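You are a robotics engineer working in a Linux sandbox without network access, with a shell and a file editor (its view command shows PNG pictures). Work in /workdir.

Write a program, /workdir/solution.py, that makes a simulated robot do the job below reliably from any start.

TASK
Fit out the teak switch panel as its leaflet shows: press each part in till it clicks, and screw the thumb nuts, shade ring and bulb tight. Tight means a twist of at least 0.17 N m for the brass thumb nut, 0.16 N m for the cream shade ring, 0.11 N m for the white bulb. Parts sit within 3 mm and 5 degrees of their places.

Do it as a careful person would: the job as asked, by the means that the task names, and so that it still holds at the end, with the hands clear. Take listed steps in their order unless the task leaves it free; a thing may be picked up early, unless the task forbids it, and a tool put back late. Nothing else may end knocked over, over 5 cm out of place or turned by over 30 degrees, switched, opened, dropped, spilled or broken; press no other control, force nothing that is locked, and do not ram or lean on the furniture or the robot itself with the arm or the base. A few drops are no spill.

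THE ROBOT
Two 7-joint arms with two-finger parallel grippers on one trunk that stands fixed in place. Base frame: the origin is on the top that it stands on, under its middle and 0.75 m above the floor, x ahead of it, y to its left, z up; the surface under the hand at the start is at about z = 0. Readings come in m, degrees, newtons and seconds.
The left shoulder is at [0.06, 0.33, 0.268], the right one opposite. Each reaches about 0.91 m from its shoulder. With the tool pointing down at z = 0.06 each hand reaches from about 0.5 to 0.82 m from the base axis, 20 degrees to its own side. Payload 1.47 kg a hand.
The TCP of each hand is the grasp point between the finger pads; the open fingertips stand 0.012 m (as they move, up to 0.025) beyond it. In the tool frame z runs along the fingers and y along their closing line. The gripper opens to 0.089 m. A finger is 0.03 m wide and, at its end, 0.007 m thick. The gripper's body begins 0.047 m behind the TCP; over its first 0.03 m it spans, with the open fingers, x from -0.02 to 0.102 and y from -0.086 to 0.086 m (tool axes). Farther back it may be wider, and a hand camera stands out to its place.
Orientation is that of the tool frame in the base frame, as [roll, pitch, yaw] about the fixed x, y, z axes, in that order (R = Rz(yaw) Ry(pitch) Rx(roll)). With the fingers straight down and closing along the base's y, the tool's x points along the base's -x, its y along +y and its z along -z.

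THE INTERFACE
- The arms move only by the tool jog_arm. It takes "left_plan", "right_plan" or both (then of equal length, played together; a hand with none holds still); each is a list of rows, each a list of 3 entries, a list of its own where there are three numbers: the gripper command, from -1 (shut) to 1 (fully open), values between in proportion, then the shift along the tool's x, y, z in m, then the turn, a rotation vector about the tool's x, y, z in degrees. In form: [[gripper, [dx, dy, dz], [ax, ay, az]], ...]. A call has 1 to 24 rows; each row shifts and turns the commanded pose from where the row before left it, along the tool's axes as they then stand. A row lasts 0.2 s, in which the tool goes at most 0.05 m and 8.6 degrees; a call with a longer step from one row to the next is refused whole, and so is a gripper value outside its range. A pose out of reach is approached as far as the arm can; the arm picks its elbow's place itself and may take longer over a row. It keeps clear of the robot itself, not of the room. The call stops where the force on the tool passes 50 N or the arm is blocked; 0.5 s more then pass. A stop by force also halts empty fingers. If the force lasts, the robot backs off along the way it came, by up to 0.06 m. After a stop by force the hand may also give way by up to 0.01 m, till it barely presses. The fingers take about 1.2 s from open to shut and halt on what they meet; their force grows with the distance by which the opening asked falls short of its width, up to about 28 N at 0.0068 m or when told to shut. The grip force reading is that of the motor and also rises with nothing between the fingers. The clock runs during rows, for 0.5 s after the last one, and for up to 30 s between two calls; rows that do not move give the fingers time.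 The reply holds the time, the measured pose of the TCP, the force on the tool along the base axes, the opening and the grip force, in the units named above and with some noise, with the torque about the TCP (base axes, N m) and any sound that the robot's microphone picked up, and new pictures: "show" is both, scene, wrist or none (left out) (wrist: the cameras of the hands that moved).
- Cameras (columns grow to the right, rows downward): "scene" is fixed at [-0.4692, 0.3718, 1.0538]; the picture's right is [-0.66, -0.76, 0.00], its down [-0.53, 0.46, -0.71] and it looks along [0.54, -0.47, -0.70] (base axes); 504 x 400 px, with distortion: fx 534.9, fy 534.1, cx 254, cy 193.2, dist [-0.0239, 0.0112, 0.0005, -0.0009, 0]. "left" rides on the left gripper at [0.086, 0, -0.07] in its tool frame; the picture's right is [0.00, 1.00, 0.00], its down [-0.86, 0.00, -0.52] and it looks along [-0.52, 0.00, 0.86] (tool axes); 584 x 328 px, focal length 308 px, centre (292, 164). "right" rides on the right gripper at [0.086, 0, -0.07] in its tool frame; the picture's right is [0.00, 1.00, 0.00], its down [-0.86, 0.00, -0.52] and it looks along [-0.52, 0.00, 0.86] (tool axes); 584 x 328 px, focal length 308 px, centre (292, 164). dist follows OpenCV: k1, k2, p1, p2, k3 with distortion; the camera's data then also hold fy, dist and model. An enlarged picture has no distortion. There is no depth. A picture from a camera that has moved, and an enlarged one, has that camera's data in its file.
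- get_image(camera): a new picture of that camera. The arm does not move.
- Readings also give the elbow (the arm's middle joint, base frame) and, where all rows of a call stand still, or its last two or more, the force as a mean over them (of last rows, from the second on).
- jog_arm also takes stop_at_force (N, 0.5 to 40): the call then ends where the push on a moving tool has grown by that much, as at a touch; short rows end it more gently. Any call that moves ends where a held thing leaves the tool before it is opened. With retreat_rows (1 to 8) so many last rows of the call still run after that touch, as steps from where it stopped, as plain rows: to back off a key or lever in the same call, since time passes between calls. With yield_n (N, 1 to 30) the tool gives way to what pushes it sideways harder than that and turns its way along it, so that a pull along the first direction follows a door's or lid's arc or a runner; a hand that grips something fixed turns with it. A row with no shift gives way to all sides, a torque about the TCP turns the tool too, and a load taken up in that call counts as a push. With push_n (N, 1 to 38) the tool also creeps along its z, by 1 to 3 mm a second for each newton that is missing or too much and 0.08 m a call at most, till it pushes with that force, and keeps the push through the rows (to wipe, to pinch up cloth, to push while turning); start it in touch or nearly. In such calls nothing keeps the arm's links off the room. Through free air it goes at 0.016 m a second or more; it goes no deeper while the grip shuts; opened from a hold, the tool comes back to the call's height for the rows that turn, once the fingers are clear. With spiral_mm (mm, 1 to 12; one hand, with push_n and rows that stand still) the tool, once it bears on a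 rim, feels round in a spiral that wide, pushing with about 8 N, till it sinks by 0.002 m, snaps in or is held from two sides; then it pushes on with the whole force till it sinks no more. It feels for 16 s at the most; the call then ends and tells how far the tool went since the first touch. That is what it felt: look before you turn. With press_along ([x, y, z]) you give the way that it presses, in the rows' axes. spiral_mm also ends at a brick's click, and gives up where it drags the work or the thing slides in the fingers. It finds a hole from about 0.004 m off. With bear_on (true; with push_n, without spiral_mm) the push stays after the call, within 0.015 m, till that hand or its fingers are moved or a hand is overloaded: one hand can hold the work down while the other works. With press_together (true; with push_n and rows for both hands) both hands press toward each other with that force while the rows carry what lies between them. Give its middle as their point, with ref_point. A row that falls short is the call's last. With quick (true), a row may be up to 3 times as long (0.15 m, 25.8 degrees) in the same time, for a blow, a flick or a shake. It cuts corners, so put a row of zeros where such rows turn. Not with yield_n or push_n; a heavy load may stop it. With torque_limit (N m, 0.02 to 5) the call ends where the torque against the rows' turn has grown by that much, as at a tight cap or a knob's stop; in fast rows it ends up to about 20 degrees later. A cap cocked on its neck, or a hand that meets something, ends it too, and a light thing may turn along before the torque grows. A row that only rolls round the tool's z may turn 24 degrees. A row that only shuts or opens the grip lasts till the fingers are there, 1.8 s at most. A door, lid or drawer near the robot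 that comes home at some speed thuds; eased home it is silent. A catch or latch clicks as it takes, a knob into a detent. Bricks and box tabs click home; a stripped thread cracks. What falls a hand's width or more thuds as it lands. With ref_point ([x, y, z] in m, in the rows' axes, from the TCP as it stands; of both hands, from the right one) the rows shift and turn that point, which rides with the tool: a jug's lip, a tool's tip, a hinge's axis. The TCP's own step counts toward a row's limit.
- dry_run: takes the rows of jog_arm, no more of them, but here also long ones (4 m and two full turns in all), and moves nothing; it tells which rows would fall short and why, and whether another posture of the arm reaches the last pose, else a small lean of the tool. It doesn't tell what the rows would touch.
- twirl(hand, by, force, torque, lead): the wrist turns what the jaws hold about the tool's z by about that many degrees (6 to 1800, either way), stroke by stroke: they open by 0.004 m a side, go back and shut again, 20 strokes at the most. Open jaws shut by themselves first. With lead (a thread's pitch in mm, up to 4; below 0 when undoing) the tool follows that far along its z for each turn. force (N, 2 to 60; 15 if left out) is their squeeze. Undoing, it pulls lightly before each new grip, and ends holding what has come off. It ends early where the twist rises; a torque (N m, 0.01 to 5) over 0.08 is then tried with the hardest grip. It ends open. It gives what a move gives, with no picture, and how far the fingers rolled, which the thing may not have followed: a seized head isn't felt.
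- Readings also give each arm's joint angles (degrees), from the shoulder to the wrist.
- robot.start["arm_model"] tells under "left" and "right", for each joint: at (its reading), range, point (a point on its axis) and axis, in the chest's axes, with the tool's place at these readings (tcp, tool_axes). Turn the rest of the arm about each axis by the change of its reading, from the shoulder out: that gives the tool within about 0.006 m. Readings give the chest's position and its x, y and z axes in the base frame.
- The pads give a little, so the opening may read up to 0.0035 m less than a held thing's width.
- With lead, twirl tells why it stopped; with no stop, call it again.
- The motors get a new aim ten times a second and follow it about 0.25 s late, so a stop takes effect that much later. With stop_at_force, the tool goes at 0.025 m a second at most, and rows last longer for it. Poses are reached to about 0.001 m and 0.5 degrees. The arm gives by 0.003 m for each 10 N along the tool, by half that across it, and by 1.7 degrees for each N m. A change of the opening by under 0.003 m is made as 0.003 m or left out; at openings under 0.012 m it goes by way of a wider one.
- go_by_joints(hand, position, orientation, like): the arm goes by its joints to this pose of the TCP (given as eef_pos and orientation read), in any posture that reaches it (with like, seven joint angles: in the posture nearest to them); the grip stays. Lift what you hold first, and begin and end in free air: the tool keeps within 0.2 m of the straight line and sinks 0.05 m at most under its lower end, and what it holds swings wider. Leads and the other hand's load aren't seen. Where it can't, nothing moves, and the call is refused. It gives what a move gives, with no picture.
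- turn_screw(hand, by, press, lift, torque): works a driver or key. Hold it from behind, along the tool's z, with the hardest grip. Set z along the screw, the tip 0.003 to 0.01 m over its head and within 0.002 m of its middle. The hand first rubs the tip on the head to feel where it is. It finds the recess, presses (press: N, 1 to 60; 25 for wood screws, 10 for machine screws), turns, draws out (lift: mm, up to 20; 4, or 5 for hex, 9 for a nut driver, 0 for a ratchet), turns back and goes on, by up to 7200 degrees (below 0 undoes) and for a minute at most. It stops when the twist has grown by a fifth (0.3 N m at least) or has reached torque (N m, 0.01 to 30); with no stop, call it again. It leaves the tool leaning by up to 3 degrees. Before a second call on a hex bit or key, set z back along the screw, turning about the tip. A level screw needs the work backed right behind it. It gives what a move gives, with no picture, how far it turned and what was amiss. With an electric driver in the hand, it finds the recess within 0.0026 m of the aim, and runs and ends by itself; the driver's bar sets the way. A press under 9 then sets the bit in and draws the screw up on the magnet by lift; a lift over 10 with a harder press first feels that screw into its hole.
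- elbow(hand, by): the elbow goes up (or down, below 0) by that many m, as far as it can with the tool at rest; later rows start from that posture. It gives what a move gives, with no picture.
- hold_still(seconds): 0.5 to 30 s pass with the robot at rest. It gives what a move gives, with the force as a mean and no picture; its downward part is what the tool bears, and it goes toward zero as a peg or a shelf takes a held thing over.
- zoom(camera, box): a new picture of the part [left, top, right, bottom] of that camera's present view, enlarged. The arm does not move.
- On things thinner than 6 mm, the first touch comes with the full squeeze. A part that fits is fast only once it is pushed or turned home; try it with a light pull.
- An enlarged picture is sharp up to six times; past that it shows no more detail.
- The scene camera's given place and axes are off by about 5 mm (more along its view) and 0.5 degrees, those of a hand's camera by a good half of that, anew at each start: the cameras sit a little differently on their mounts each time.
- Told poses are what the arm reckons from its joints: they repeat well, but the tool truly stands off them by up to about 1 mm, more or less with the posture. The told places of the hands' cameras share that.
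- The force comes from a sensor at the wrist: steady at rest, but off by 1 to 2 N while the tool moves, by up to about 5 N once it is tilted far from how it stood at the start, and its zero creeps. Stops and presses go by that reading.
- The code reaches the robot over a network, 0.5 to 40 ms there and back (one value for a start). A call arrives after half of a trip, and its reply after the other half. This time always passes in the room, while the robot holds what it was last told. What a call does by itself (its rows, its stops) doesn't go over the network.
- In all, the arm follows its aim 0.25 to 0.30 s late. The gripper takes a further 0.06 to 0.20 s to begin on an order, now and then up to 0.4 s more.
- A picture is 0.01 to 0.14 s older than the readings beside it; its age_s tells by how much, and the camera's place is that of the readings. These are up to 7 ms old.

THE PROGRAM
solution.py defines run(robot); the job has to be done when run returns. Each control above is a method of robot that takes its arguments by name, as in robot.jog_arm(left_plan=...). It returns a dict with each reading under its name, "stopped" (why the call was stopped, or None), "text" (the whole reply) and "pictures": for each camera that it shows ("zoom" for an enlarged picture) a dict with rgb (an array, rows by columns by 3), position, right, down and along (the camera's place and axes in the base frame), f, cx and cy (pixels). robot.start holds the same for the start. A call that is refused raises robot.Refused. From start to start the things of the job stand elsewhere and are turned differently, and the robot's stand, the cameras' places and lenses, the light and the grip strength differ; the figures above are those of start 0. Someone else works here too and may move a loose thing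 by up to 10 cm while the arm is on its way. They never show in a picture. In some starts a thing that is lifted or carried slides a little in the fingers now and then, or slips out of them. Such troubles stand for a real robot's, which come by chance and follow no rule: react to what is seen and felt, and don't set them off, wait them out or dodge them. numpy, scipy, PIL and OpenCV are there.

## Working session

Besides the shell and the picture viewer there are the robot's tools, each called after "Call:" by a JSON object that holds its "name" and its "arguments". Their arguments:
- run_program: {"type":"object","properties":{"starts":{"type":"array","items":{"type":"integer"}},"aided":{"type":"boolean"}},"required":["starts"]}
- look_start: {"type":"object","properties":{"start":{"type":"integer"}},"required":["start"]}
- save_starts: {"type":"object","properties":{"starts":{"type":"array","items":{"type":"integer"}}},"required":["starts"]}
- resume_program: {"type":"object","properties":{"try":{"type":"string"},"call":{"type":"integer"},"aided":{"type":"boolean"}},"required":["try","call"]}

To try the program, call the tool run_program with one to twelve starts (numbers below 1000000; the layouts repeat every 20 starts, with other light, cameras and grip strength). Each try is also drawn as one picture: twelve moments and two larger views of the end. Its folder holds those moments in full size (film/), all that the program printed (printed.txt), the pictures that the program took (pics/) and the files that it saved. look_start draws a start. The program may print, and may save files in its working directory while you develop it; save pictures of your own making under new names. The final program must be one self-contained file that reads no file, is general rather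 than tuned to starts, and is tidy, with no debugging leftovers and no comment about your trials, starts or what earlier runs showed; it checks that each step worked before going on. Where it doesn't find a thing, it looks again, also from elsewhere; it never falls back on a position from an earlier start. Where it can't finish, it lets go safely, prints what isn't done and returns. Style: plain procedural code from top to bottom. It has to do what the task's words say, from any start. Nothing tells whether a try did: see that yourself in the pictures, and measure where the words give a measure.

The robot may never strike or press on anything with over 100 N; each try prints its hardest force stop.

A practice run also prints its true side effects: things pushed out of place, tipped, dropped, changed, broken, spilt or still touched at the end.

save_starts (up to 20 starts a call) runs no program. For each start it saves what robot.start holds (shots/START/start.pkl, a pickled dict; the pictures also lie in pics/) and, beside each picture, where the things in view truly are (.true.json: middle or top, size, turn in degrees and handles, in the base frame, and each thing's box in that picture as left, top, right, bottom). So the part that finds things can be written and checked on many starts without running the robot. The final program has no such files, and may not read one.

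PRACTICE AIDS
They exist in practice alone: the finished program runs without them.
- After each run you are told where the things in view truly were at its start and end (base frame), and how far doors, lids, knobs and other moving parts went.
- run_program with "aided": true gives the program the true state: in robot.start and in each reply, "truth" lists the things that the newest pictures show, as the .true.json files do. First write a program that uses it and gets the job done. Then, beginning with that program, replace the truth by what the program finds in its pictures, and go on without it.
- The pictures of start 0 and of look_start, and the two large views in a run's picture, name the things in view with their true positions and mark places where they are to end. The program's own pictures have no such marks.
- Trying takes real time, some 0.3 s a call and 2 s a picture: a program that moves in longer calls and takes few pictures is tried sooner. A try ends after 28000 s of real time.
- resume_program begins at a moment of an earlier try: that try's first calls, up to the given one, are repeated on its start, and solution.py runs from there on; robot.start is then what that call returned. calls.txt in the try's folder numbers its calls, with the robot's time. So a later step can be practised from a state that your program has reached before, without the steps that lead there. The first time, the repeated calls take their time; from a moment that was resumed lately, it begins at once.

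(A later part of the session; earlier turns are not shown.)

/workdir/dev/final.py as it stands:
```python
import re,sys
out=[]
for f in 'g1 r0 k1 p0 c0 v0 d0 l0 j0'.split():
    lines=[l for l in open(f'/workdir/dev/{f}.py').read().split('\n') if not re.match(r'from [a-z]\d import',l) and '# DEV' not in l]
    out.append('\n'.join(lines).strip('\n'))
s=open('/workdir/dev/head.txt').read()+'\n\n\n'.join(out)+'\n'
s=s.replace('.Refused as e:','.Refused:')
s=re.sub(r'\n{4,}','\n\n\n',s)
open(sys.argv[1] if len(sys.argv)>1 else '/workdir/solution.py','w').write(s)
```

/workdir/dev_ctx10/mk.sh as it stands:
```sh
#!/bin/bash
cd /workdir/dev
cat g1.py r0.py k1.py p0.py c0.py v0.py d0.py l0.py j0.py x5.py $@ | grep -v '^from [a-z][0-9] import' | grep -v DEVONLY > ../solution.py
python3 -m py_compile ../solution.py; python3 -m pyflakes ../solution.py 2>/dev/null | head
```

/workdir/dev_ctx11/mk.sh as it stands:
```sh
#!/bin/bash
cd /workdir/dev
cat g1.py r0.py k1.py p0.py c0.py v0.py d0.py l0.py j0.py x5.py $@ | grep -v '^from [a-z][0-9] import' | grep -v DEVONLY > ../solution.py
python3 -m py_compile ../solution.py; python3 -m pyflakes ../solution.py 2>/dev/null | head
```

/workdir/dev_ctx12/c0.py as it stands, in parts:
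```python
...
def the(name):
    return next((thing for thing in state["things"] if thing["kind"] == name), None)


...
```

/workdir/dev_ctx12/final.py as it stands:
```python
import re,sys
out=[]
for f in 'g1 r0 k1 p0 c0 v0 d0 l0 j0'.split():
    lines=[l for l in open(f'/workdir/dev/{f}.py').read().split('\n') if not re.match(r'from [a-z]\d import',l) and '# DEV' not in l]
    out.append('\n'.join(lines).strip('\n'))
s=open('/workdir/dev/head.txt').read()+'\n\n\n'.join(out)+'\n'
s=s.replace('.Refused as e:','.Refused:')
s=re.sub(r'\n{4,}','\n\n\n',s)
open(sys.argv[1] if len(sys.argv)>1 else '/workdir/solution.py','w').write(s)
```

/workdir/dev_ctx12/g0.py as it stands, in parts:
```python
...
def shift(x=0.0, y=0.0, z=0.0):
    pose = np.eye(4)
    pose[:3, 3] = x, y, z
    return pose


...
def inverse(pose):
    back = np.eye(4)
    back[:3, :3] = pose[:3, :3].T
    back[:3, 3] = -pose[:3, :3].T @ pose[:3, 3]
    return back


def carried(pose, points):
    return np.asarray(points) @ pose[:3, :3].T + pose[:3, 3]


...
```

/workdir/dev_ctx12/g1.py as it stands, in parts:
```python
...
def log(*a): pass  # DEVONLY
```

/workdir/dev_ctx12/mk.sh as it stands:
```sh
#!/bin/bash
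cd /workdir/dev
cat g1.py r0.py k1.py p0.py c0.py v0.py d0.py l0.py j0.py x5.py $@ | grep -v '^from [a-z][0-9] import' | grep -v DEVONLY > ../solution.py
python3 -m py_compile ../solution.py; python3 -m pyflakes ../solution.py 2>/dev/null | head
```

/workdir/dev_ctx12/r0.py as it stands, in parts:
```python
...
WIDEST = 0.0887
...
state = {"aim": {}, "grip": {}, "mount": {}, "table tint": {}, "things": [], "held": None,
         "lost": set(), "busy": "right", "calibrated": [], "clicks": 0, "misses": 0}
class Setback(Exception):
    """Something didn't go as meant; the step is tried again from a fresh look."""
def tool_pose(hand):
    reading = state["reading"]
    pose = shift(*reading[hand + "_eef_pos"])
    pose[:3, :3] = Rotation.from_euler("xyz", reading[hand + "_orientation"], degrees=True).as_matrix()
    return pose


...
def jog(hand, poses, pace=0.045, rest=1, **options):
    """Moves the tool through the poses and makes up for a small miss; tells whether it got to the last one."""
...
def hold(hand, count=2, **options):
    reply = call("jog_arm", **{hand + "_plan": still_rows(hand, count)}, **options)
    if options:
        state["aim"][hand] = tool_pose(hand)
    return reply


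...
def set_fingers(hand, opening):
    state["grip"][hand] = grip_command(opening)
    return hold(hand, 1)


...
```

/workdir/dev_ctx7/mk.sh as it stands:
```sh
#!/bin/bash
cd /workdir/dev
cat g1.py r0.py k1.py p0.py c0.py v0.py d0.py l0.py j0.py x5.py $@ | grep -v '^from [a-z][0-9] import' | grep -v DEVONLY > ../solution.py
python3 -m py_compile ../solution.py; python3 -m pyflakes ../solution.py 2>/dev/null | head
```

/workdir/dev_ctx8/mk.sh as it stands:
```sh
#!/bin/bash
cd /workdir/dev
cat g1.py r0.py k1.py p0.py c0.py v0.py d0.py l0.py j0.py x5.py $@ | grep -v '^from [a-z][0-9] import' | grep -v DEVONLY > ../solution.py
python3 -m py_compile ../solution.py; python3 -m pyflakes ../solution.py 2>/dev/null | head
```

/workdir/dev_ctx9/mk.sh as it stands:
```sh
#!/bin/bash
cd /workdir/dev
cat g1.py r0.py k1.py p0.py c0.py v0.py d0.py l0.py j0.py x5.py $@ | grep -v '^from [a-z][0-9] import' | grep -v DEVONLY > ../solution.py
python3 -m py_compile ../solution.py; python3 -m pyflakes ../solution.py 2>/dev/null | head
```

```bash
cd /workdir/dev; cat > xd.py <<'E'

import random
_call=call
DROP={'part':None,'when':None,'busy':False}
def call(control, **a):
    r=_call(control, **a)
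    held=state['held']
    if held and DROP['when'] and not DROP['busy'] and not r['stopped'] and control in('jog_arm','go_by_joints') and 'push_n' not in a and 'stop_at_force' not in a:
        hand=held['hand']; p=tool_pose(hand)[:3,3]
        loc=carried(inverse(the('board')['pose']),p)
        near=abs(loc[0])<0.19 and abs(loc[1])<0.11
        w=DROP['when']
        if (w=='board' and near and p[2]<0.22) or (w=='lift' and p[2]>0.12 and control=='jog_arm'):
            DROP.update(when=None,busy=True)
            if w=='board':
                jog(hand,[shift(RND.uniform(-.04,.04),RND.uniform(-.04,.04),0.01)@state['aim'][hand]])
            log('FORCED DROP',w,held['thing']['kind'],(carried(inverse(the('board')['pose']),tool_pose(hand)[:3,3])*1000).round())
            set_fingers(hand,min(WIDEST,held['width']+0.02)); hold(hand,3); set_fingers(hand,0)
            DROP['busy']=False
            raise Setback('forced drop')
    return r
_fit_part=fit_part
def fit_part(name,place):
    x=RND.random()
    DROP['when']='board' if x<0.25 else 'lift' if x<0.37 else None
    if 'module' in name and RND.random()<0.5: DROP['when']=None
    done=_fit_part(name,place)
    if not done: print('FAILED',name); log('FAILED',name); DROP['fails']=DROP.get('fails',0)+1
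    return done or DROP['fails']<2
_run=run
def run(robot):
    global RND
    RND=random.Random(int(abs(robot.start['left_eef_pos'][0]*1e4+robot.start['right_eef_pos'][1]*1e6))+int(robot.start['pictures']['scene']['rgb'].sum()))
    _run(robot)
E
./mk.sh xd.py
```

```text
(no output)
```

Call:
{"name": "run_program", "arguments": {"starts": [0,1,2,3,5,6,7,9], "aided": true}}

```text
start 0: the program ran to its end; ended at 2987 s after 2671 calls; force stops 0; side effects: none; picture: runs/047_start0/film.png
truly, at the start (base frame, m): teak board middle [0.275, -0.35, 0.034], turned -90.0 degrees; cream cover strip middle [0.428, -0.274, 0.005], turned -98.0 degrees; red indicator module middle [0.264, 0.019, 0.022], turned 26.0 degrees; white switch module middle [0.382, -0.08, 0.022], turned 74.0 degrees; white switch module middle [0.119, -0.204, 0.022], turned 97.0 degrees; brown switch module middle [0.34, -0.154, 0.022], turned -92.0 degrees; white switch module middle [0.153, -0.106, 0.022], turned 3.0 degrees; brown switch module middle [0.271, -0.145, 0.022], turned -11.0 degrees; black bell push module middle [0.356, 0.083, 0.022], turned 132.0 degrees; brass thumb nut middle [0.178, 0.121, 0.009], turned -68.0 degrees; brass thumb nut middle [0.172, -0.035, 0.009], turned 59.0 degrees; porcelain fuse carrier middle [0.541, -0.037, 0.022], turned -150.0 degrees; porcelain fuse carrier middle [0.44, 0.096, 0.022], turned -32.0 degrees; white socket module middle [0.049, -0.712, 0.015], turned 125.0 degrees; brown socket module middle [0.227, -0.652, 0.015], turned 60.0 degrees; black charger middle [0.316, -0.573, 0.011], turned 119.0 degrees
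truly, at the end (base frame, m): teak board middle [0.275, -0.349, 0.034], turned -90.0 degrees; cream cover strip middle [0.23, -0.32, 0.051], turned -90.0 degrees; red indicator module middle [0.23, -0.232, 0.037], turned -90.0 degrees; white switch module middle [0.23, -0.29, 0.037], turned 90.0 degrees; white switch module middle [0.23, -0.261, 0.037], turned -90.0 degrees; brown switch module middle [0.23, -0.319, 0.037], turned -91.0 degrees; black bell push module middle [0.23, -0.406, 0.037], turned -90.0 degrees; brass thumb nut middle [0.23, -0.206, 0.065], turned -4.0 degrees; brass thumb nut middle [0.289, -0.06, 0.011], turned 150.0 degrees; porcelain fuse carrier middle [0.313, -0.214, 0.038], turned -90.0 degrees; porcelain fuse carrier middle [0.302, -0.312, 0.045], turned 7.0 degrees; white socket module middle [0.049, -0.712, 0.015], turned 125.0 degrees; brown socket module middle [0.227, -0.652, 0.015], turned 60.0 degrees; green night light middle [0.423, -0.494, 0.031], turned 33.0 degrees; grey regulator module middle [0.084, -0.451, 0.021], turned 65.0 degrees; black regulator knob middle [0.15, -0.63, 0.01], turned 166.0 degrees
white module: forced drop
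brown module: the fingers didn't get the brown module
bell module: forced drop
thumb nut: forced drop
thumb nut: the part has slid too far to be set down there
FAILED thumb nut
fuse carrier: forced drop
fuse carrier: forced drop
fuse carrier: no fuse carrier is to be seen
fuse carrier: no fuse carrier is to be seen
fuse carrier: no fuse carrier is to be seen
fuse carrier: no fuse carrier is to be seen
fuse carrier: no fuse carrier is to be seen
fuse carrier: no fuse carrier is to be seen
fuse carrier: no fuse carrier is to be seen
fuse carrier: no fuse carrier is to be seen
fuse carrier: no fuse carrier is to be seen
fuse carrier: no fuse carrier is to be seen
fuse carrier: no fuse carrier is to be seen
fuse carrier: no fuse carrier is to be seen
FAILED fuse carrier
Not done: fuse carrier, white socket, brown socket, shade ring, regulator, bulb, knob, charger, night light

start 1: the program ran to its end; ended at 2032 s after 1497 calls; force stops 0; side effects: none; picture: runs/047_start1/film.png
truly, at the start (base frame, m): teak board middle [0.263, -0.019, 0.034], turned -92.0 degrees; cream cover strip middle [0.411, -0.073, 0.005], turned -81.0 degrees; red indicator module middle [0.177, 0.194, 0.022], turned -161.0 degrees; white switch module middle [0.452, 0.372, 0.022], turned -123.0 degrees; white switch module middle [0.094, -0.012, 0.022], turned 26.0 degrees; brown switch module middle [0.314, 0.236, 0.022], turned 90.0 degrees; white switch module middle [0.293, 0.288, 0.022], turned -94.0 degrees; brown switch module middle [0.427, 0.265, 0.022], turned 94.0 degrees; black bell push module middle [0.179, 0.265, 0.022], turned 110.0 degrees; brass thumb nut middle [0.387, 0.329, 0.009], turned -172.0 degrees; brass thumb nut middle [0.448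, 0.19, 0.009], turned 56.0 degrees; porcelain fuse carrier middle [0.267, 0.389, 0.022], turned 140.0 degrees; porcelain fuse carrier middle [0.185, 0.444, 0.022], turned -68.0 degrees; white socket module middle [0.256, -0.399, 0.015], turned 162.0 degrees; brown socket module middle [0.126, -0.103, 0.015], turned 20.0 degrees; black charger middle [0.514, -0.314, 0.011], turned 165.0 degrees
truly, at the end (base frame, m): teak board middle [0.263, -0.019, 0.034], turned -92.0 degrees; cream cover strip middle [0.411, -0.073, 0.005], turned -81.0 degrees; red indicator module middle [0.222, 0.1, 0.037], turned -92.0 degrees; white switch module middle [0.22, 0.042, 0.037], turned 88.0 degrees; white switch module middle [0.051, -0.035, 0.012], turned 19.0 degrees; brown switch module middle [0.219, 0.013, 0.037], turned -92.0 degrees; white switch module middle [0.221, 0.071, 0.037], turned -92.0 degrees; brown switch module middle [0.058, 0.037, 0.023], turned 62.0 degrees; black bell push module middle [0.216, -0.074, 0.037], turned 88.0 degrees; brass thumb nut middle [0.387, 0.329, 0.009], turned -172.0 degrees; brass thumb nut middle [0.448, 0.19, 0.009], turned 56.0 degrees; porcelain fuse carrier middle [0.267, 0.389, 0.022], turned 140.0 degrees; porcelain fuse carrier middle [0.185, 0.444, 0.022], turned -68.0 degrees; white socket module middle [0.256, -0.399, 0.015], turned 162.0 degrees; brown socket module middle [0.126, -0.103, 0.015], turned 20.0 degrees; black charger middle [0.514, -0.314, 0.011], turned 165.0 degrees
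red module: the fingers didn't get the red module
white module: forced drop
brown module: forced drop
white module: no fingertip gets to the white module
white module: no fingertip gets to the white module
white module: no fingertip gets to the white module
white module: no fingertip gets to the white module
white module: no fingertip gets to the white module
white module: no fingertip gets to the white module
white module: no fingertip gets to the white module
white module: no fingertip gets to the white module
white module: no fingertip gets to the white module
white module: no fingertip gets to the white module
white module: no fingertip gets to the white module
white module: no fingertip gets to the white module
white module: no fingertip gets to the white module
white module: no fingertip gets to the white module
FAILED white module
brown module: no brown module is to be seen
brown module: no brown module is to be seen
brown module: no brown module is to be seen
brown module: no brown module is to be seen
brown module: no brown module is to be seen
brown module: no brown module is to be seen
brown module: no brown module is to be seen
brown module: no brown module is to be seen
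brown module: no brown module is to be seen
brown module: no brown module is to be seen
brown module: no brown module is to be seen
brown module: no brown module is to be seen
brown module: no brown module is to be seen
brown module: no brown module is to be seen
FAILED brown module
bell module: forced drop
Not done: brown module, cover strip, thumb nut, thumb nut, fuse carrier, fuse carrier, white socket, brown socket, shade ring, regulator, bulb, knob, charger, night light

start 2: the program ran to its end; ended at 7231 s after 2691 calls; force stops 1, the hardest at 50 N; side effects: none; picture: runs/047_start2/film.png
truly, at the start (base frame, m): teak board middle [0.275, -0.25, 0.034], turned -90.0 degrees; cream cover strip middle [0.415, -0.13, 0.005], turned -83.0 degrees; red indicator module middle [0.33, 0.23, 0.022], turned -88.0 degrees; white switch module middle [0.289, 0.018, 0.022], turned -6.0 degrees; white switch module middle [0.326, 0.145, 0.022], turned -46.0 degrees; brown switch module middle [0.142, 0.119, 0.022], turned 45.0 degrees; white switch module middle [0.176, 0.052, 0.022], turned 175.0 degrees; brown switch module middle [0.13, -0.202, 0.022], turned -91.0 degrees; black bell push module middle [0.031, 0.149, 0.022], turned 29.0 degrees; brass thumb nut middle [0.237, 0.056, 0.009], turned 38.0 degrees; brass thumb nut middle [0.41, 0.045, 0.009], turned 171.0 degrees; porcelain fuse carrier middle [0.5, 0.107, 0.022], turned 90.0 degrees; porcelain fuse carrier middle [0.148, -0.058, 0.022], turned -5.0 degrees; white socket module middle [0.283, -0.568, 0.015], turned -38.0 degrees; brown socket module middle [0.32, -0.657, 0.015], turned 118.0 degrees; green night light middle [0.416, -0.336, 0.031], turned 65.0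 degrees
truly, at the end (base frame, m): teak board middle [0.277, -0.249, 0.034], turned -91.0 degrees; cream cover strip middle [0.232, -0.218, 0.051], turned -91.0 degrees; red indicator module middle [0.234, -0.132, 0.037], turned -91.0 degrees; white switch module middle [0.233, -0.161, 0.037], turned -91.0 degrees; white switch module middle [0.232, -0.248, 0.037], turned 89.0 degrees; brown switch module middle [0.233, -0.219, 0.037], turned 89.0 degrees; white switch module middle [0.233, -0.19, 0.037], turned 89.0 degrees; brown switch module middle [0.467, -0.257, 0.023], turned 175.0 degrees; black bell push module middle [0.231, -0.306, 0.037], turned -91.0 degrees; brass thumb nut middle [0.233, -0.106, 0.065], turned -113.0 degrees; brass thumb nut middle [0.231, -0.332, 0.065], turned 118.0 degrees; porcelain fuse carrier middle [0.5, 0.107, 0.022], turned 90.0 degrees; porcelain fuse carrier middle [0.148, -0.058, 0.022], turned -5.0 degrees; white socket module middle [0.283, -0.568, 0.015], turned -38.0 degrees; brown socket module middle [0.32, -0.657, 0.015], turned 118.0 degrees; green night light middle [0.455, -0.366, 0.013], turned 50.0 degrees
white module: forced drop
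white module: forced drop
brown module: forced drop
brown module: no brown module is to be seen
brown module: no brown module is to be seen
brown module: no brown module is to be seen
brown module: no brown module is to be seen
brown module: no brown module is to be seen
brown module: no brown module is to be seen
brown module: no brown module is to be seen
brown module: no brown module is to be seen
brown module: no brown module is to be seen
brown module: no brown module is to be seen
brown module: no brown module is to be seen
brown module: no brown module is to be seen
brown module: no brown module is to be seen
FAILED brown module
cover strip: forced drop
thumb nut: forced drop
FAILED thumb nut
thumb nut: the thumb nut didn't come up
thumb nut: forced drop
Not done: thumb nut, fuse carrier, fuse carrier, white socket, brown socket, shade ring, regulator, bulb, knob, charger, night light

start 3: the program ran to its end; ended at 5828 s after 3156 calls; force stops 0; side effects: fm bush2 was pushed out of place; picture: runs/047_start3/film.png
truly, at the start (base frame, m): teak board middle [0.277, -0.449, 0.034], turned -92.0 degrees; cream cover strip middle [0.42, -0.401, 0.005], turned -92.0 degrees; red indicator module middle [0.167, -0.163, 0.022], turned 153.0 degrees; white switch module middle [0.439, -0.057, 0.022], turned 154.0 degrees; brown switch module middle [0.201, -0.01, 0.022], turned 88.0 degrees; brown switch module middle [0.543, -0.199, 0.022], turned -14.0 degrees; black bell push module middle [0.176, -0.088, 0.022], turned -54.0 degrees; brass thumb nut middle [0.112, -0.476, 0.009], turned 154.0 degrees; porcelain fuse carrier middle [0.363, -0.226, 0.022], turned -39.0 degrees; white socket module middle [0.27, -0.698, 0.015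], turned 80.0 degrees; brown socket module middle [0.351, -0.767, 0.015], turned -173.0 degrees; black charger middle [0.412, -0.566, 0.011], turned 79.0 degrees; green night light middle [0.146, -0.562, 0.031], turned 23.0 degrees; grey regulator module middle [0.112, -0.817, 0.021], turned -124.0 degrees; black regulator knob middle [0.101, -0.634, 0.01], turned 111.0 degrees; cream shade ring middle [0.264, -0.84, 0.008], turned -3.0 degrees
truly, at the end (base frame, m): teak board middle [0.275, -0.452, 0.034], turned -92.0 degrees; cream cover strip middle [0.231, -0.421, 0.051], turned -92.0 degrees; red indicator module middle [0.235, -0.333, 0.037], turned -92.0 degrees; white switch module middle [0.231, -0.449, 0.037], turned -92.0 degrees; white switch module middle [0.234, -0.362, 0.037], turned -92.0 degrees; brown switch module middle [0.232, -0.42, 0.037], turned -92.0 degrees; white switch module middle [0.233, -0.391, 0.037], turned -93.0 degrees; brown switch module middle [0.229, -0.478, 0.037], turned 88.0 degrees; black bell push module middle [0.228, -0.507, 0.037], turned 88.0 degrees; brass thumb nut middle [0.231, -0.592, 0.024], turned 92.0 degrees; brass thumb nut middle [0.236, -0.307, 0.065], turned 56.0 degrees; porcelain fuse carrier middle [0.317, -0.359, 0.038], turned -92.0 degrees; porcelain fuse carrier middle [0.319, -0.319, 0.038], turned -92.0 degrees; white socket module middle [0.315, -0.416, 0.031], turned 88.0 degrees; brown socket module middle [0.312, -0.48, 0.031], turned 88.0 degrees; black charger middle [0.412, -0.566, 0.011], turned 79.0 degrees
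red module: forced drop
red module: the fingers didn't get the red module
white module: forced drop
white module: forced drop
thumb nut: forced drop
thumb nut: the thumb nut isn't as it was
thumb nut: no thumb nut is to be seen
thumb nut: no thumb nut is to be seen
thumb nut: no thumb nut is to be seen
thumb nut: no thumb nut is to be seen
thumb nut: no thumb nut is to be seen
thumb nut: no thumb nut is to be seen
FAILED thumb nut
regulator: the regulator doesn't go in
regulator: the regulator doesn't go in
regulator: the regulator doesn't go in
regulator: the regulator doesn't go in
regulator: the regulator doesn't go in
regulator: the regulator doesn't go in
regulator: the regulator doesn't go in
regulator: the regulator doesn't go in
regulator: the regulator doesn't go in
regulator: the regulator doesn't go in
FAILED regulator
Not done: regulator, bulb, knob, charger, night light

start 5: the program ran to its end; ended at 2759 s after 2192 calls; force stops 0; side effects: none; picture: runs/047_start5/film.png
truly, at the start (base frame, m): teak board middle [0.275, -0.35, 0.034], turned -90.0 degrees; cream cover strip middle [0.42, -0.318, 0.005], turned -90.0 degrees; white switch module middle [0.179, 0.104, 0.022], turned 50.0 degrees; white switch module middle [0.073, -0.179, 0.022], turned 101.0 degrees; brown switch module middle [0.124, -0.025, 0.022], turned -113.0 degrees; brown switch module middle [0.344, -0.147, 0.022], turned 100.0 degrees; black bell push module middle [0.461, 0.021, 0.022], turned 176.0 degrees; brass thumb nut middle [0.039, -0.131, 0.009], turned -167.0 degrees; brass thumb nut middle [0.483, -0.059, 0.009], turned 152.0 degrees; porcelain fuse carrier middle [0.361, -0.014, 0.022], turned 72.0 degrees; porcelain fuse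 carrier middle [0.261, -0.065, 0.022], turned 52.0 degrees; white socket module middle [0.104, -0.566, 0.015], turned 22.0 degrees; brown socket module middle [0.141, -0.46, 0.015], turned 150.0 degrees; black charger middle [0.28, -0.681, 0.011], turned 70.0 degrees; green night light middle [0.481, -0.645, 0.031], turned 72.0 degrees; grey regulator module middle [0.17, -0.695, 0.021], turned -117.0 degrees
truly, at the end (base frame, m): teak board middle [0.275, -0.351, 0.034], turned -90.0 degrees; cream cover strip middle [0.23, -0.321, 0.051], turned -90.0 degrees; red indicator module middle [0.23, -0.234, 0.037], turned 90.0 degrees; white switch module middle [0.231, -0.35, 0.037], turned -90.0 degrees; white switch module middle [0.231, -0.292, 0.037], turned -90.0 degrees; brown switch module middle [0.231, -0.379, 0.037], turned 90.0 degrees; white switch module middle [0.231, -0.263, 0.037], turned 90.0 degrees; brown switch module middle [0.231, -0.321, 0.037], turned 91.0 degrees; black bell push module middle [0.231, -0.408, 0.037], turned -91.0 degrees; brass thumb nut middle [0.23, -0.208, 0.065], turned 22.0 degrees; brass thumb nut middle [0.256, -0.414, 0.065], turned 18.0 degrees; porcelain fuse carrier middle [0.314, -0.216, 0.038], turned 90.0 degrees; porcelain fuse carrier middle [0.314, -0.256, 0.038], turned 90.0 degrees; white socket module middle [0.313, -0.313, 0.031], turned -90.0 degrees; brown socket module middle [0.313, -0.377, 0.031], turned 90.0 degrees; black charger middle [0.313, -0.313, 0.06], turned -90.0 degrees
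brown module: forced drop
thumb nut: forced drop
thumb nut: no thumb nut is to be seen
thumb nut: no thumb nut is to be seen
thumb nut: no thumb nut is to be seen
thumb nut: no thumb nut is to be seen
thumb nut: no thumb nut is to be seen
thumb nut: no thumb nut is to be seen
thumb nut: no thumb nut is to be seen
thumb nut: no thumb nut is to be seen
thumb nut: no thumb nut is to be seen
thumb nut: no thumb nut is to be seen
thumb nut: no thumb nut is to be seen
thumb nut: no thumb nut is to be seen
thumb nut: no thumb nut is to be seen
FAILED thumb nut
fuse carrier: forced drop
fuse carrier: forced drop
brown socket: forced drop
shade ring: forced drop
All parts are fitted.

start 6: the program ran to its end; ended at 1683 s after 1441 calls; force stops 1, the hardest at 50 N; side effects: none; picture: runs/047_start6/film.png
truly, at the start (base frame, m): teak board middle [0.257, -0.239, 0.034], turned -87.0 degrees; cream cover strip middle [0.397, -0.239, 0.005], turned -94.0 degrees; red indicator module middle [0.256, 0.079, 0.022], turned 20.0 degrees; white switch module middle [0.314, 0.053, 0.022], turned 16.0 degrees; white switch module middle [0.417, 0.11, 0.022], turned -164.0 degrees; brown switch module middle [0.073, -0.111, 0.022], turned -17.0 degrees; white switch module middle [0.342, 0.128, 0.022], turned 101.0 degrees; brown switch module middle [0.102, 0.207, 0.022], turned 37.0 degrees; brass thumb nut middle [0.406, 0.047, 0.009], turned 21.0 degrees; brass thumb nut middle [0.307, -0.033, 0.009], turned -107.0 degrees; porcelain fuse carrier middle [0.042, 0.097, 0.022], turned -99.0 degrees; porcelain fuse carrier middle [0.18, 0.012, 0.022], turned -114.0 degrees; white socket module middle [0.502, -0.631, 0.015], turned -157.0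 degrees; brown socket module middle [0.082, -0.231, 0.015], turned -123.0 degrees; black charger middle [0.312, -0.53, 0.011], turned 157.0 degrees; green night light middle [0.395, -0.411, 0.031], turned 158.0 degrees
truly, at the end (base frame, m): teak board middle [0.279, -0.229, 0.034], turned -87.0 degrees; cream cover strip middle [0.279, -0.203, 0.046], turned -94.0 degrees; red indicator module middle [0.227, -0.114, 0.037], turned -86.0 degrees; white switch module middle [0.229, -0.143, 0.037], turned 93.0 degrees; white switch module middle [0.325, -0.251, 0.038], turned 149.0 degrees; brown switch module middle [0.232, -0.201, 0.037], turned -87.0 degrees; white switch module middle [0.231, -0.172, 0.037], turned -86.0 degrees; brown switch module middle [0.236, -0.259, 0.037], turned 93.0 degrees; black bell push module middle [0.237, -0.288, 0.037], turned 94.0 degrees; brass thumb nut middle [0.406, 0.047, 0.009], turned 21.0 degrees; brass thumb nut middle [0.307, -0.033, 0.009], turned -107.0 degrees; porcelain fuse carrier middle [0.042, 0.097, 0.022], turned -99.0 degrees; porcelain fuse carrier middle [0.18, 0.012, 0.022], turned -114.0 degrees; white socket module middle [0.502, -0.631, 0.015], turned -157.0 degrees; brown socket module middle [0.082, -0.231, 0.015], turned -123.0 degrees; black charger middle [0.312, -0.53, 0.011], turned 157.0 degrees
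red module: forced drop
white module: forced drop
white module: the fingers met something at the white module
white module: the fingers didn't get the white module
white module: the fingers didn't get the white module
white module: the fingers didn't get the white module
white module: the white module doesn't go in
white module: the part isn't seen between the fingers
white module: the fingers didn't get the white module
white module: the fingers didn't get the white module
white module: the fingers didn't get the white module
white module: the fingers didn't get the white module
FAILED white module
brown module: forced drop
cover strip: forced drop
cover strip: the fingers didn't get the cover strip
cover strip: the cover strip isn't as it was
cover strip: the fingers didn't get the cover strip
cover strip: the cover strip isn't as it was
cover strip: the cover strip isn't as it was
cover strip: the fingers met something at the cover strip
cover strip: the fingers met something at the cover strip
cover strip: the fingers met something at the cover strip
cover strip: the fingers met something at the cover strip
FAILED cover strip
Not done: cover strip, thumb nut, thumb nut, fuse carrier, fuse carrier, white socket, brown socket, shade ring, regulator, bulb, knob, charger, night light

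start 7: the program ran to its end; ended at 3706 s after 2908 calls; force stops 0; side effects: none; picture: runs/047_start7/film.png
truly, at the start (base frame, m): teak board middle [0.281, -0.246, 0.034], turned -91.0 degrees; cream cover strip middle [0.439, -0.241, 0.005], turned -88.0 degrees; red indicator module middle [0.248, 0.205, 0.022], turned 151.0 degrees; white switch module middle [0.341, 0.167, 0.022], turned 38.0 degrees; white switch module middle [0.291, 0.021, 0.022], turned -4.0 degrees; brown switch module middle [0.126, 0.143, 0.022], turned 99.0 degrees; white switch module middle [0.074, -0.062, 0.022], turned 116.0 degrees; brown switch module middle [0.101, 0.037, 0.022], turned -87.0 degrees; black bell push module middle [0.289, 0.098, 0.022], turned 162.0 degrees; brass thumb nut middle [0.19, 0.004, 0.009], turned -45.0 degrees; brass thumb nut middle [0.371, 0.017, 0.009], turned 66.0 degrees; porcelain fuse carrier middle [0.522, 0.056, 0.022], turned -21.0 degrees; porcelain fuse carrier middle [0.547, 0.14, 0.022], turned 137.0 degrees; white socket module middle [0.345, -0.526, 0.015], turned 63.0 degrees; brown socket module middle [0.359, -0.667, 0.015], turned 119.0 degrees; black charger middle [0.423, -0.415, 0.011], turned 119.0 degrees
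truly, at the end (base frame, m): teak board middle [0.282, -0.246, 0.034], turned -91.0 degrees; cream cover strip middle [0.237, -0.216, 0.051], turned -91.0 degrees; red indicator module middle [0.24, -0.129, 0.037], turned 89.0 degrees; white switch module middle [0.237, -0.244, 0.037], turned -92.0 degrees; white switch module middle [0.239, -0.157, 0.037], turned -91.0 degrees; brown switch module middle [0.036, -0.26, 0.012], turned 1.0 degrees; white switch module middle [0.239, -0.187, 0.037], turned 89.0 degrees; brown switch module middle [0.238, -0.215, 0.037], turned -91.0 degrees; black bell push module middle [0.236, -0.302, 0.037], turned 89.0 degrees; brass thumb nut middle [0.24, -0.102, 0.071], turned -22.0 degrees; brass thumb nut middle [0.24, -0.104, 0.089], turned 97.0 degrees; porcelain fuse carrier middle [0.522, 0.056, 0.022], turned -21.0 degrees; porcelain fuse carrier middle [0.547, 0.14, 0.022], turned 137.0 degrees; white socket module middle [0.345, -0.526, 0.015], turned 63.0 degrees; brown socket module middle [0.359, -0.667, 0.015], turned 119.0 degrees; black charger middle [0.423, -0.415, 0.011], turned 119.0 degrees
white module: forced drop
brown module: forced drop
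brown module: no fingertip gets to the brown module
brown module: no fingertip gets to the brown module
brown module: no fingertip gets to the brown module
brown module: no fingertip gets to the brown module
brown module: no fingertip gets to the brown module
brown module: no fingertip gets to the brown module
brown module: no fingertip gets to the brown module
brown module: no fingertip gets to the brown module
brown module: no fingertip gets to the brown module
brown module: no fingertip gets to the brown module
brown module: no fingertip gets to the brown module
brown module: no fingertip gets to the brown module
brown module: no fingertip gets to the brown module
FAILED brown module
bell module: forced drop
cover strip: forced drop
thumb nut: forced drop
thumb nut: the part has slid too far for its seat
thumb nut: the part has slid too far for its seat
thumb nut: no thumb nut is to be seen
thumb nut: no thumb nut is to be seen
thumb nut: no thumb nut is to be seen
thumb nut: no thumb nut is to be seen
thumb nut: no thumb nut is to be seen
thumb nut: the thumb nut isn't as it was
thumb nut: no thumb nut is to be seen
thumb nut: no thumb nut is to be seen
thumb nut: the thumb nut isn't as it was
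thumb nut: no thumb nut is to be seen
thumb nut: no thumb nut is to be seen
FAILED thumb nut
thumb nut: no thumb nut is to be seen
thumb nut: no thumb nut is to be seen
thumb nut: no thumb nut is to be seen
thumb nut: no thumb nut is to be seen
thumb nut: no thumb nut is to be seen
thumb nut: no thumb nut is to be seen
thumb nut: no thumb nut is to be seen
thumb nut: no thumb nut is to be seen
thumb nut: no thumb nut is to be seen
thumb nut: no thumb nut is to be seen
thumb nut: no thumb nut is to be seen
thumb nut: no thumb nut is to be seen
thumb nut: no thumb nut is to be seen
FAILED thumb nut
Not done: thumb nut, thumb nut, fuse carrier, fuse carrier, white socket, brown socket, shade ring, regulator, bulb, knob, charger, night light

start 9: the program ran to its end; ended at 2034 s after 1460 calls; force stops 0; side effects: none; picture: runs/047_start9/film.png
truly, at the start (base frame, m): teak board middle [0.291, -0.545, 0.034], turned -87.0 degrees; cream cover strip middle [0.432, -0.483, 0.005], turned -89.0 degrees; red indicator module middle [0.012, -0.249, 0.022], turned 170.0 degrees; white switch module middle [0.089, -0.107, 0.022], turned 17.0 degrees; white switch module middle [0.515, -0.242, 0.022], turned -3.0 degrees; brown switch module middle [0.17, -0.366, 0.022], turned -180.0 degrees; white switch module middle [0.451, -0.18, 0.022], turned 158.0 degrees; brown switch module middle [0.249, -0.3, 0.022], turned 18.0 degrees; black bell push module middle [0.362, -0.154, 0.022], turned 10.0 degrees; brass thumb nut middle [0.343, -0.24, 0.009], turned 8.0 degrees; brass thumb nut middle [0.227, -0.21, 0.009], turned -179.0 degrees; porcelain fuse carrier middle [0.025, -0.143, 0.022], turned -88.0 degrees; porcelain fuse carrier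 middle [0.317, -0.31, 0.022], turned -139.0 degrees; white socket module middle [0.115, -0.566, 0.015], turned 99.0 degrees; brown socket module middle [0.101, -0.807, 0.015], turned -89.0 degrees; black charger middle [0.323, -0.788, 0.011], turned -13.0 degrees
truly, at the end (base frame, m): teak board middle [0.298, -0.55, 0.034], turned -84.0 degrees; cream cover strip middle [0.25, -0.524, 0.051], turned -84.0 degrees; red indicator module middle [0.242, -0.438, 0.037], turned -85.0 degrees; white switch module middle [0.253, -0.553, 0.037], turned -84.0 degrees; white switch module middle [0.248, -0.495, 0.037], turned 96.0 degrees; brown switch module middle [0.256, -0.582, 0.037], turned 95.0 degrees; white switch module middle [0.245, -0.466, 0.038], turned 95.0 degrees; brown switch module middle [0.25, -0.524, 0.038], turned -84.0 degrees; black bell push module middle [0.259, -0.611, 0.037], turned -85.0 degrees; brass thumb nut middle [0.261, -0.637, 0.065], turned -112.0 degrees; brass thumb nut middle [0.239, -0.412, 0.065], turned 141.0 degrees; porcelain fuse carrier middle [0.327, -0.451, 0.038], turned 96.0 degrees; porcelain fuse carrier middle [0.323, -0.412, 0.038], turned -84.0 degrees; white socket module middle [0.332, -0.508, 0.031], turned -84.0 degrees; brown socket module middle [0.338, -0.572, 0.031], turned -84.0 degrees; black charger middle [0.332, -0.508, 0.06], turned -84.0 degrees
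brown module: forced drop
white socket: forced drop
shade ring: the fingers didn't get the shade ring
bulb: forced drop
charger: forced drop
All parts are fitted.
```

```bash
cd /workdir/dev; OMP_NUM_THREADS=1 python3 final.py >/dev/null; cat rec.py | head -70; for s in 0 1 2 5 6 7; do echo "== $s"; grep -n "FORCED\|FAILED" ../runs/047_start$s/log.txt | cut -c1-90; done
```

```text
import pickle,glob,sys,os
import numpy as np
from PIL import Image
np.set_printoptions(precision=3,suppress=True,linewidth=200,legacy='1.25')
import g1
import j0
from j0 import *
def verbose():
    import l0,d0,c0,r0
    for m in (j0,l0,d0,c0,r0): m.log=print
def unbrief(t):
    t=dict(t)
    t['shape']=KINDS[t['kind']]['shape'] if t['kind'] in KINDS else make_shape([t['shape']])
    t['guesses']=[t]
    return t
_c={}
def shots(run):
    if run not in _c:
        d=glob.glob(f'/workdir/runs/{run}')[0]
        _c[run]=(*pickle.load(open(d+'/shots.pkl','rb')),sorted(glob.glob(d+'/pics/*_zoom.png'),key=lambda p:int(os.path.basename(p).split('_')[0])))
    return _c[run]
def load(run,n):
    S,ex,files=shots(run); sh=S[n]
    state.update({k:v for k,v in ex.items()})
    state['mount']=dict(sh['mount']); state['table tint']=dict(sh['tint']); state['lost']=set(sh.get('lost',[]))
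    state['things']=[unbrief(t) for t in sh['things']]
    state['held']=sh['held'] and dict(sh['held'],thing=unbrief(sh['held']['thing']))
    state['busy']=sh['hand']
    pic=dict(sh,rgb=np.array(Image.open(files[n]).convert('RGB')))
    return make_view(pic,sh['hand'],sh['tool'],sh['gap'])
def draw(img,view,shape,pose,colour,k,others=()):
    p,d=seen_edges(shape,pose,view,others,spacing=3)
    for u,v in pixels_of(view,carried(pose,p)): cv2.circle(img,(int((u+.5)*k),int((v+.5)*k)),1,colour,-1)
def picture(view,k=2,things=True,held=True,extra=()):
    img=cv2.resize(view['rgb'],None,fx=k,fy=k,interpolation=cv2.INTER_CUBIC)
    hid=list(view['robot'])
    h=state['held']
    if h: hid.append((h['thing']['shape'],view['tool']@inverse(h['hold'])))
    if things:
        for t in state['things']: draw(img,view,t['shape'],t['pose'],(0,255,255) if 'seat' in t else (255,255,0),k,hid+[(o['shape'],o['pose']) for o in state['things'] if o is not t and o['kind'] in KINDS])
    if h and held: draw(img,view,h['thing']['shape'],view['tool']@inverse(h['hold']),(255,0,255),k,view['robot'])
    for sh,po,c in extra: draw(img,view,sh,po,c,k,view['robot'])
    return img
def save(imgs,cols=2,name='/workdir/tmp/o.png'):
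    h=max(i.shape[0] for i in imgs); w=max(i.shape[1] for i in imgs)
    imgs=[np.pad(i,((0,h-i.shape[0]),(0,w-i.shape[1]),(0,0))) for i in imgs]
    while len(imgs)%cols: imgs.append(imgs[0]*0)
    Image.fromarray(np.vstack([np.hstack(imgs[i:i+cols]) for i in range(0,len(imgs),cols)])).save(name)
if __name__=='__main__':
    mode,run=sys.argv[1:3]; verbose(); out=[]
    for n in map(int,sys.argv[3:]):
        v=load(run,n)
        k=v['rgb'].shape[1]/584
        if 'f' in mode:
            if state['held']: fit_held(v)
            follow_board(v)
        z=2/k if 'c' in mode else 1.1/k
        img=picture(v,z,things='r' not in mode,held='r' not in mode)
        if 'c' in mode: img=img[220:656,334:834]
        out.append(img)
    save(out,min(len(out),3 if 'c' in mode else 2))
== 0
262:FORCED DROP board white module [-69. -68. 217.]
560:FORCED DROP board bell module [ 86. -30. 160.]
712:FORCED DROP board thumb nut [-137.  -81.  160.]
1265:FAILED thumb nut
1294:FORCED DROP board fuse carrier [-131.    7.  220.]
1369:FORCED DROP board fuse carrier [-74.  34. 159.]
3537:FAILED fuse carrier
== 1
303:FORCED DROP lift white module [-308.   20.  151.]
437:FORCED DROP board brown module [-10. -73. 160.]
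638:FAILED white module
2433:FAILED brown module
2454:FORCED DROP lift bell module [-283.  -93.  151.]
== 2
367:FORCED DROP board white module [-54. -43. 160.]
543:FORCED DROP lift white module [-395.   51.  150.]
666:FORCED DROP board brown module [ -1.  40. 220.]
3105:FAILED brown module
3185:FORCED DROP board cover strip [-60. -26. 133.]
3272:FORCED DROP lift thumb nut [-305.  -38.  150.]
4313:FAILED thumb nut
4367:FORCED DROP lift thumb nut [-276.  118.  150.]
== 5
469:FORCED DROP lift brown module [-328. -150.  150.]
775:FORCED DROP board thumb nut [ 63. -19. 160.]
2939:FAILED thumb nut
2962:FORCED DROP lift fuse carrier [-336.   87.  150.]
3036:FORCED DROP lift fuse carrier [-286.  -13.  150.]
3156:FORCED DROP lift brown socket [ 110. -135.  151.]
3232:FORCED DROP board shade ring [ 76.  66. 160.]
== 6
240:FORCED DROP lift red module [-317.   12.  151.]
532:FORCED DROP lift white module [-341.  174.  150.]
1098:FAILED white module
1127:FORCED DROP board brown module [ 11. -82. 160.]
1310:FORCED DROP board cover strip [ 10. -38. 160.]
1756:FAILED cover strip
== 7
282:FORCED DROP lift white module [-268.    7.  150.]
504:FORCED DROP board brown module [-12. -75. 160.]
771:FAILED brown module
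800:FORCED DROP board bell module [ 69. -52. 160.]
917:FORCED DROP lift cover strip [-109.  152.  151.]
998:FORCED DROP lift thumb nut [-143.  -45.  132.]
3069:FAILED thumb nut
5405:FAILED thumb nut
```

```bash
cd /workdir/runs; f(){ sed -n "$2,$3p" 047_start$1/log.txt | grep -v "^  t\|^   dry\|SPOT\|REHEARSED\|SETTLE\|^BOARD\|^HELD\|^LINE" | cut -c1-$4 | head -$5; }; echo 0; f 0 712 1265 170 60; echo 2nut; f 2 3272 4313 150 46
```

```text
0
FORCED DROP board thumb nut [-137.  -81.  160.]
SETBACK thumb nut forced drop
SHOT 59
LOOK thumb nut [ 0.195 -0.213  0.009] []
SHOT 60
SHOT 61
LOOK thumb nut [0.178 0.121 0.009] [('thumb nut', 0.89, 1.0, [-0.0, -0.0, 0.0], [])]
PLAN thumb nut left seat True c1.3 w24 o40 s0/0 a0 [0.178 0.121 0.009] [ 0.23  -0.207  0.056]
SHOT 62
HOVER thumb nut sure 0.86 share 0.86 [ 0.164 -0.442  0.   ] 1.1
SHOT 63
SHOT 64
LOW [-0.597  0.296  5.083]
SCREWED [-0.702  0.356 -0.017] the twist at the wrist rose to the torque asked for 0.9999999999999996
SHOT 65
SEEN thumb nut [(-0.4, 0.86), (-0.2, 0.86), (6.1, 0.36), (10.9, 0.43)]
===== ('thumb nut', (83, -45, 56)) 919 55
SHOT 66
LOOK thumb nut [ 0.05  -0.207  0.011] [('thumb nut', 0.43, 1.0, [-0.0, -0.0, -2.0], [])]
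PLAN thumb nut left seat False c4.3 w24 o40 s12/12 a0 [ 0.05  -0.207  0.009] [ 0.288 -0.059  0.   ]
SHOT 67
HOVER thumb nut sure 0.50 share 0.54 [-0.486  1.627  0.   ] 0.0
SHOT 68
SETBACK thumb nut the part has slid too far to be set down there
SHOT 69
SHOT 70
LOOK thumb nut [ 0.267 -0.038  0.009] [('thumb nut', 0.65, -0.0, [2.0, -1.0, 2.0], [])]
PLAN thumb nut left seat False c1.9 w24 o40 s8/8 a0 [ 0.269 -0.039  0.011] [ 0.291 -0.068  0.011]
SHOT 71
HOVER thumb nut sure 0.62 share 0.73 [-0.065 -0.757  0.   ] 2.8
SHOT 72
SHOT 73
LOOK thumb nut [ 0.291 -0.059  0.011] [('thumb nut', 0.69, -0.0, [-1.0, 1.0, -0.0], [])]
PLAN thumb nut left seat False c2.1 w24 o40 s8/8 a0 [ 0.29  -0.058  0.011] [ 0.252 -0.047  0.011]
SHOT 74
HOVER thumb nut sure 0.64 share 0.75 [ 0.25  -0.129  0.   ] 0.7
SHOT 75
SHOT 76
LOOK thumb nut [ 0.261 -0.047  0.011] [('thumb nut', 0.66, -0.0, [2.0, 1.0, -0.0], [])]
PLAN thumb nut left seat False c2.0 w24 o40 s8/8 a0 [ 0.263 -0.046  0.011] [ 0.283 -0.064  0.011]
SHOT 77
HOVER thumb nut sure 0.62 share 0.73 [-0.376  0.418  0.   ] 1.9
SHOT 78
SHOT 79
LOOK thumb nut [ 0.291 -0.059  0.011] [('thumb nut', 0.7, -0.0, [-2.0, 2.0, -0.0], [])]
PLAN thumb nut left seat False c1.9 w24 o40 s8/8 a0 [ 0.289 -0.057  0.011] [ 0.253 -0.039  0.011]
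SHOT 80
HOVER thumb nut sure 0.70 share 0.83 [-0.099 -0.56   0.   ] 1.1
JOINTS OFF [-13.   0.  13.  -0.  -0.   0.   0.]
SHOT 81
SHOT 82
LOOK thumb nut [ 0.261 -0.044  0.011] [('thumb nut', 0.67, -0.0, [1.0, 0.0, -0.0], [])]
PLAN thumb nut left seat False c2.1 w24 o40 s8/8 a0 [ 0.262 -0.044  0.011] [ 0.296 -0.067  0.011]
SHOT 83
HOVER thumb nut sure 0.56 share 0.67 [-0.267 -0.547  0.   ] 2.2
SHOT 84
SHOT 85
LOOK thumb nut [ 0.291 -0.059  0.011] [('thumb nut', 0.69, -0.0, [-1.0, 0.0, -0.0], [])]
PLAN thumb nut left seat False c2.3 w24 o40 s14/14 a0 [ 0.29  -0.059  0.011] [ 0.253 -0.052  0.011]
SHOT 86
2nut
FORCED DROP lift thumb nut [-305.  -38.  150.]
SETBACK thumb nut forced drop
SHOT 210
LOOK thumb nut [0.237 0.055 0.009] [('thumb nut', 0.73, 1.0, [25.0, 34.0, -0.0], [])]
PLAN thumb nut left seat True c1.2 w24 o40 s0/0 a0 [0.262 0.089 0.009] [ 0.231 -0.108  0.056]
SHOT 211
HOVER thumb nut sure 0.32 share 0.57 [0.254 2.158 0.   ] 0.1
SHOT 212
SHOT 213
LOW [ 0.581 -0.078 -4.996]
SHOT 214
SEEN thumb nut [(-0.6, 0.49), (4.2, 0.6), (6.1, 0.61), (9.6, 0.44)]
SHOT 215
SEEN thumb nut [(-0.3, 0.48), (5.0, 0.47), (5.4, 0.46), (11.8, 0.31)]
SHOT 216
SEEN thumb nut [(0.6, 0.51), (3.0, 0.44), (6.0, 0.44), (10.0, 0.29)]
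SHOT 217
SEEN thumb nut [(-0.3, 0.52), (2.5, 0.53), (4.9, 0.55), (10.9, 0.37)]
SHOT 218
SEEN thumb nut [(0.0, 0.48), (3.6, 0.49), (6.4, 0.47), (8.6, 0.48)]
SHOT 219
SEEN thumb nut [(-0.5, 0.39), (5.2, 0.42), (5.8, 0.43), (8.7, 0.29)]
SHOT 220
SEEN thumb nut [(-0.1, 0.37), (2.8, 0.41), (6.7, 0.43), (9.1, 0.39)]
SHOT 221
SEEN thumb nut [(0.5, 0.47), (3.9, 0.49), (6.8, 0.44), (8.5, 0.39)]
SHOT 222
SEEN thumb nut [(-0.1, 0.5), (2.3, 0.51), (5.4, 0.49), (8.7, 0.45)]
SHOT 223
SEEN thumb nut [(-0.1, 0.43), (5.0, 0.44), (5.4, 0.45), (10.7, 0.28)]
SHOT 224
SEEN thumb nut [(-2.6, 0.58), (2.7, 0.44), (7.4, 0.46), (8.4, 0.45)]
SHOT 225
SEEN thumb nut [(0.2, 0.51), (2.9, 0.54), (6.7, 0.6), (11.0, 0.5)]
SHOT 226
SEEN thumb nut [(-1.1, 0.59), (3.3, 0.52), (8.0, 0.6), (8.5, 0.57)]
SHOT 227
SEEN thumb nut [(-0.8, 0.56), (2.3, 0.49), (6.4, 0.46), (8.7, 0.54)]
SHOT 228
SEEN thumb nut [(1.1, 0.57), (2.3, 0.55), (7.0, 0.54), (8.5, 0.55)]
SHOT 229
SEEN thumb nut [(-0.3, 0.52), (3.4, 0.51), (6.8, 0.49), (7.7, 0.47)]
SHOT 230
SEEN thumb nut [(-0.5, 0.52), (3.8, 0.53), (5.7, 0.5), (9.1, 0.47)]
SHOT 231
SEEN thumb nut [(0.5, 0.49), (3.2, 0.5), (7.1, 0.58), (7.5, 0.58)]
```

```bash
cd /workdir/runs; f(){ sed -n "$2,$3p" 047_start$1/log.txt | grep -v "^  t\|^   dry\|SPOT\|REHEARSED\|SETTLE\|^BOARD\|^HELD\|^LINE" | cut -c1-$4 | head -$5; }; echo 0fuse; f 0 1369 1600 190 14; echo 1; f 1 437 760 190 22;  echo 2brown; f 2 666 900 190 18; echo 5; f 5 775 1000 190 14; echo 7; f 7 504 771 190 8; echo 7nut; f 7 940 1300 190 30
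```

```text
0fuse
FORCED DROP board fuse carrier [-74.  34. 159.]
SETBACK fuse carrier forced drop
SHOT 117
LOOK fuse carrier [ 0.308 -0.276  0.022] [('fuse carrier', 0.73, 0.0, [-22.0, -39.0, 25.0], [])]
DRAG fuse carrier left [0.03 0.   0.  ] 0 True
SHOT 118
LOOK fuse carrier [ 0.316 -0.314  0.047] []
SHOT 119
SHOT 120
LOOK fuse carrier [ 0.082 -0.452  0.021] [('regulator', 0.74, 1.0, [2.0, 1.0, -0.0], [('bell module', 0.47)])]
SHOT 121
SHOT 122
LOOK fuse carrier [ 0.273 -0.756  0.039] [('bulb', 0.95, 1.0, [-1.0, 1.0, 0.0], [])]
SHOT 123
1
FORCED DROP board brown module [-10. -73. 160.]
SETBACK brown module forced drop
SHOT 33
LOOK brown module [ 0.189 -0.007  0.022] []
SHOT 34
SHOT 35
LOOK brown module [0.313 0.235 0.022] [('brown module', 0.74, 1.0, [-0.0, 1.0, 0.0], [])]
PLAN brown module left seat True c2.6 w46 o62 s12/12 a0 [0.313 0.236 0.022] [0.218 0.013 0.015]
SHOT 36
HOVER brown module sure 0.51 share 0.54 [ 0.078 -0.793  0.   ] 0.4
SHOT 37
SHOT 38
LOW [-0.061  0.391  4.287]
PRESSED [-0.061  0.291 -0.413] 1
===== ('white module', (-1, -45, 15)) 410 45
SHOT 39
LOOK white module [ 0.05  -0.034  0.012] [('knob', 0.32, -0.1, [13.0, -2.0, 1.0], [('white module', 0.26)])]
SHOT 40
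SHOT 41
LOOK white module [ 0.052 -0.039  0.026] [('white module', 0.61, 0.0, [-2.0, 5.0, -14.0], [('fuse carrier', 0.4)]), ('charger', 0.32, 0.0, [14.0, 37.0, -15.0], [('bell module', 0.25)])]
SETBACK white module no fingertip gets to the white module
SHOT 42
2brown
FORCED DROP board brown module [ -1.  40. 220.]
SETBACK brown module forced drop
SHOT 51
LOOK brown module [ 0.316 -0.25   0.022] []
SHOT 52
JOINTS OFF [-12.  -0.  13.  -0.  -1.   0.   0.]
SHOT 53
LOOK brown module [ 0.32  -0.658  0.015] [('brown socket', 0.68, 1.0, [-0.0, 0.0, 0.0], [])]
SHOT 54
SHOT 55
SHOT 56
SHOT 57
SHOT 58
SHOT 59
SHOT 60
SHOT 61
SHOT 62
LOOK brown module [ 0.32  -0.658  0.015] [('brown socket', 0.7, 1.0, [0.0, 0.0, 0.0], [])]
5
FORCED DROP board thumb nut [ 63. -19. 160.]
SETBACK thumb nut forced drop
SHOT 60
LOOK thumb nut [ 0.257 -0.415  0.009] []
SHOT 61
SHOT 62
LOOK thumb nut [ 0.257 -0.414  0.042] []
SHOT 63
SHOT 64
LOOK thumb nut [0.29  0.245 0.009] [('white module', 0.51, 1.0, [-1.0, 66.0, 13.0], [('fuse carrier', 0.34)]), ('thumb nut', 0.65, 1.0, [-1.0, -3.0, 0.0], [])]
SHOT 65
SHOT 66
SHOT 67
SHOT 68
7
FORCED DROP board brown module [-12. -75. 160.]
SETBACK brown module forced drop
SHOT 40
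LOOK brown module [ 0.208 -0.233  0.022] []
SHOT 41
SHOT 42
LOOK brown module [ 0.359 -0.667  0.015] [('brown socket', 0.64, 1.0, [1.0, 0.0, 0.0], [])]
SHOT 43
7nut
PLAN cover strip left seat True c9.1 w54 o61 s0/0 a0 [ 0.439 -0.236  0.005] [ 0.238 -0.216  0.046]
SHOT 80
HOVER cover strip sure 0.94 share 0.94 [-0.092 -0.545  0.   ] 0.1
SHOT 81
SHOT 82
LOW [ 0.295 -0.388  0.137]
SHOT 83
LAID 0.5227523528669401
===== ('thumb nut', (-143, -45, 56)) 828 169
SHOT 84
LOOK thumb nut [0.191 0.005 0.009] [('thumb nut', 0.91, 1.0, [-0.0, -0.0, 0.0], [])]
PLAN thumb nut left seat True c1.2 w24 o40 s0/0 a0 [0.191 0.004 0.009] [ 0.239 -0.103  0.056]
SHOT 85
HOVER thumb nut sure 0.89 share 0.89 [ 0.265 -0.683  0.   ] 0.4
FORCED DROP lift thumb nut [-143.  -45.  132.]
SETBACK thumb nut forced drop
SHOT 86
LOOK thumb nut [ 0.24  -0.103  0.009] []
SHOT 87
SHOT 88
LOOK thumb nut [0.371 0.017 0.009] [('thumb nut', 0.81, 1.0, [0.0, 0.0, 0.0], [])]
JOINTS OFF [-16.   0.  16.  -0.   0.   0.  -0.]
PLAN thumb nut left seat True c1.1 w24 o40 s0/0 a0 [0.371 0.017 0.009] [ 0.239 -0.103  0.056]
SHOT 89
HOVER thumb nut sure 0.89 share 0.89 [ 0.274 -0.756  0.   ] 0.1
SHOT 90
SHOT 91
SHOT 92
SHOT 93
SETBACK thumb nut the part has slid too far for its seat
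```

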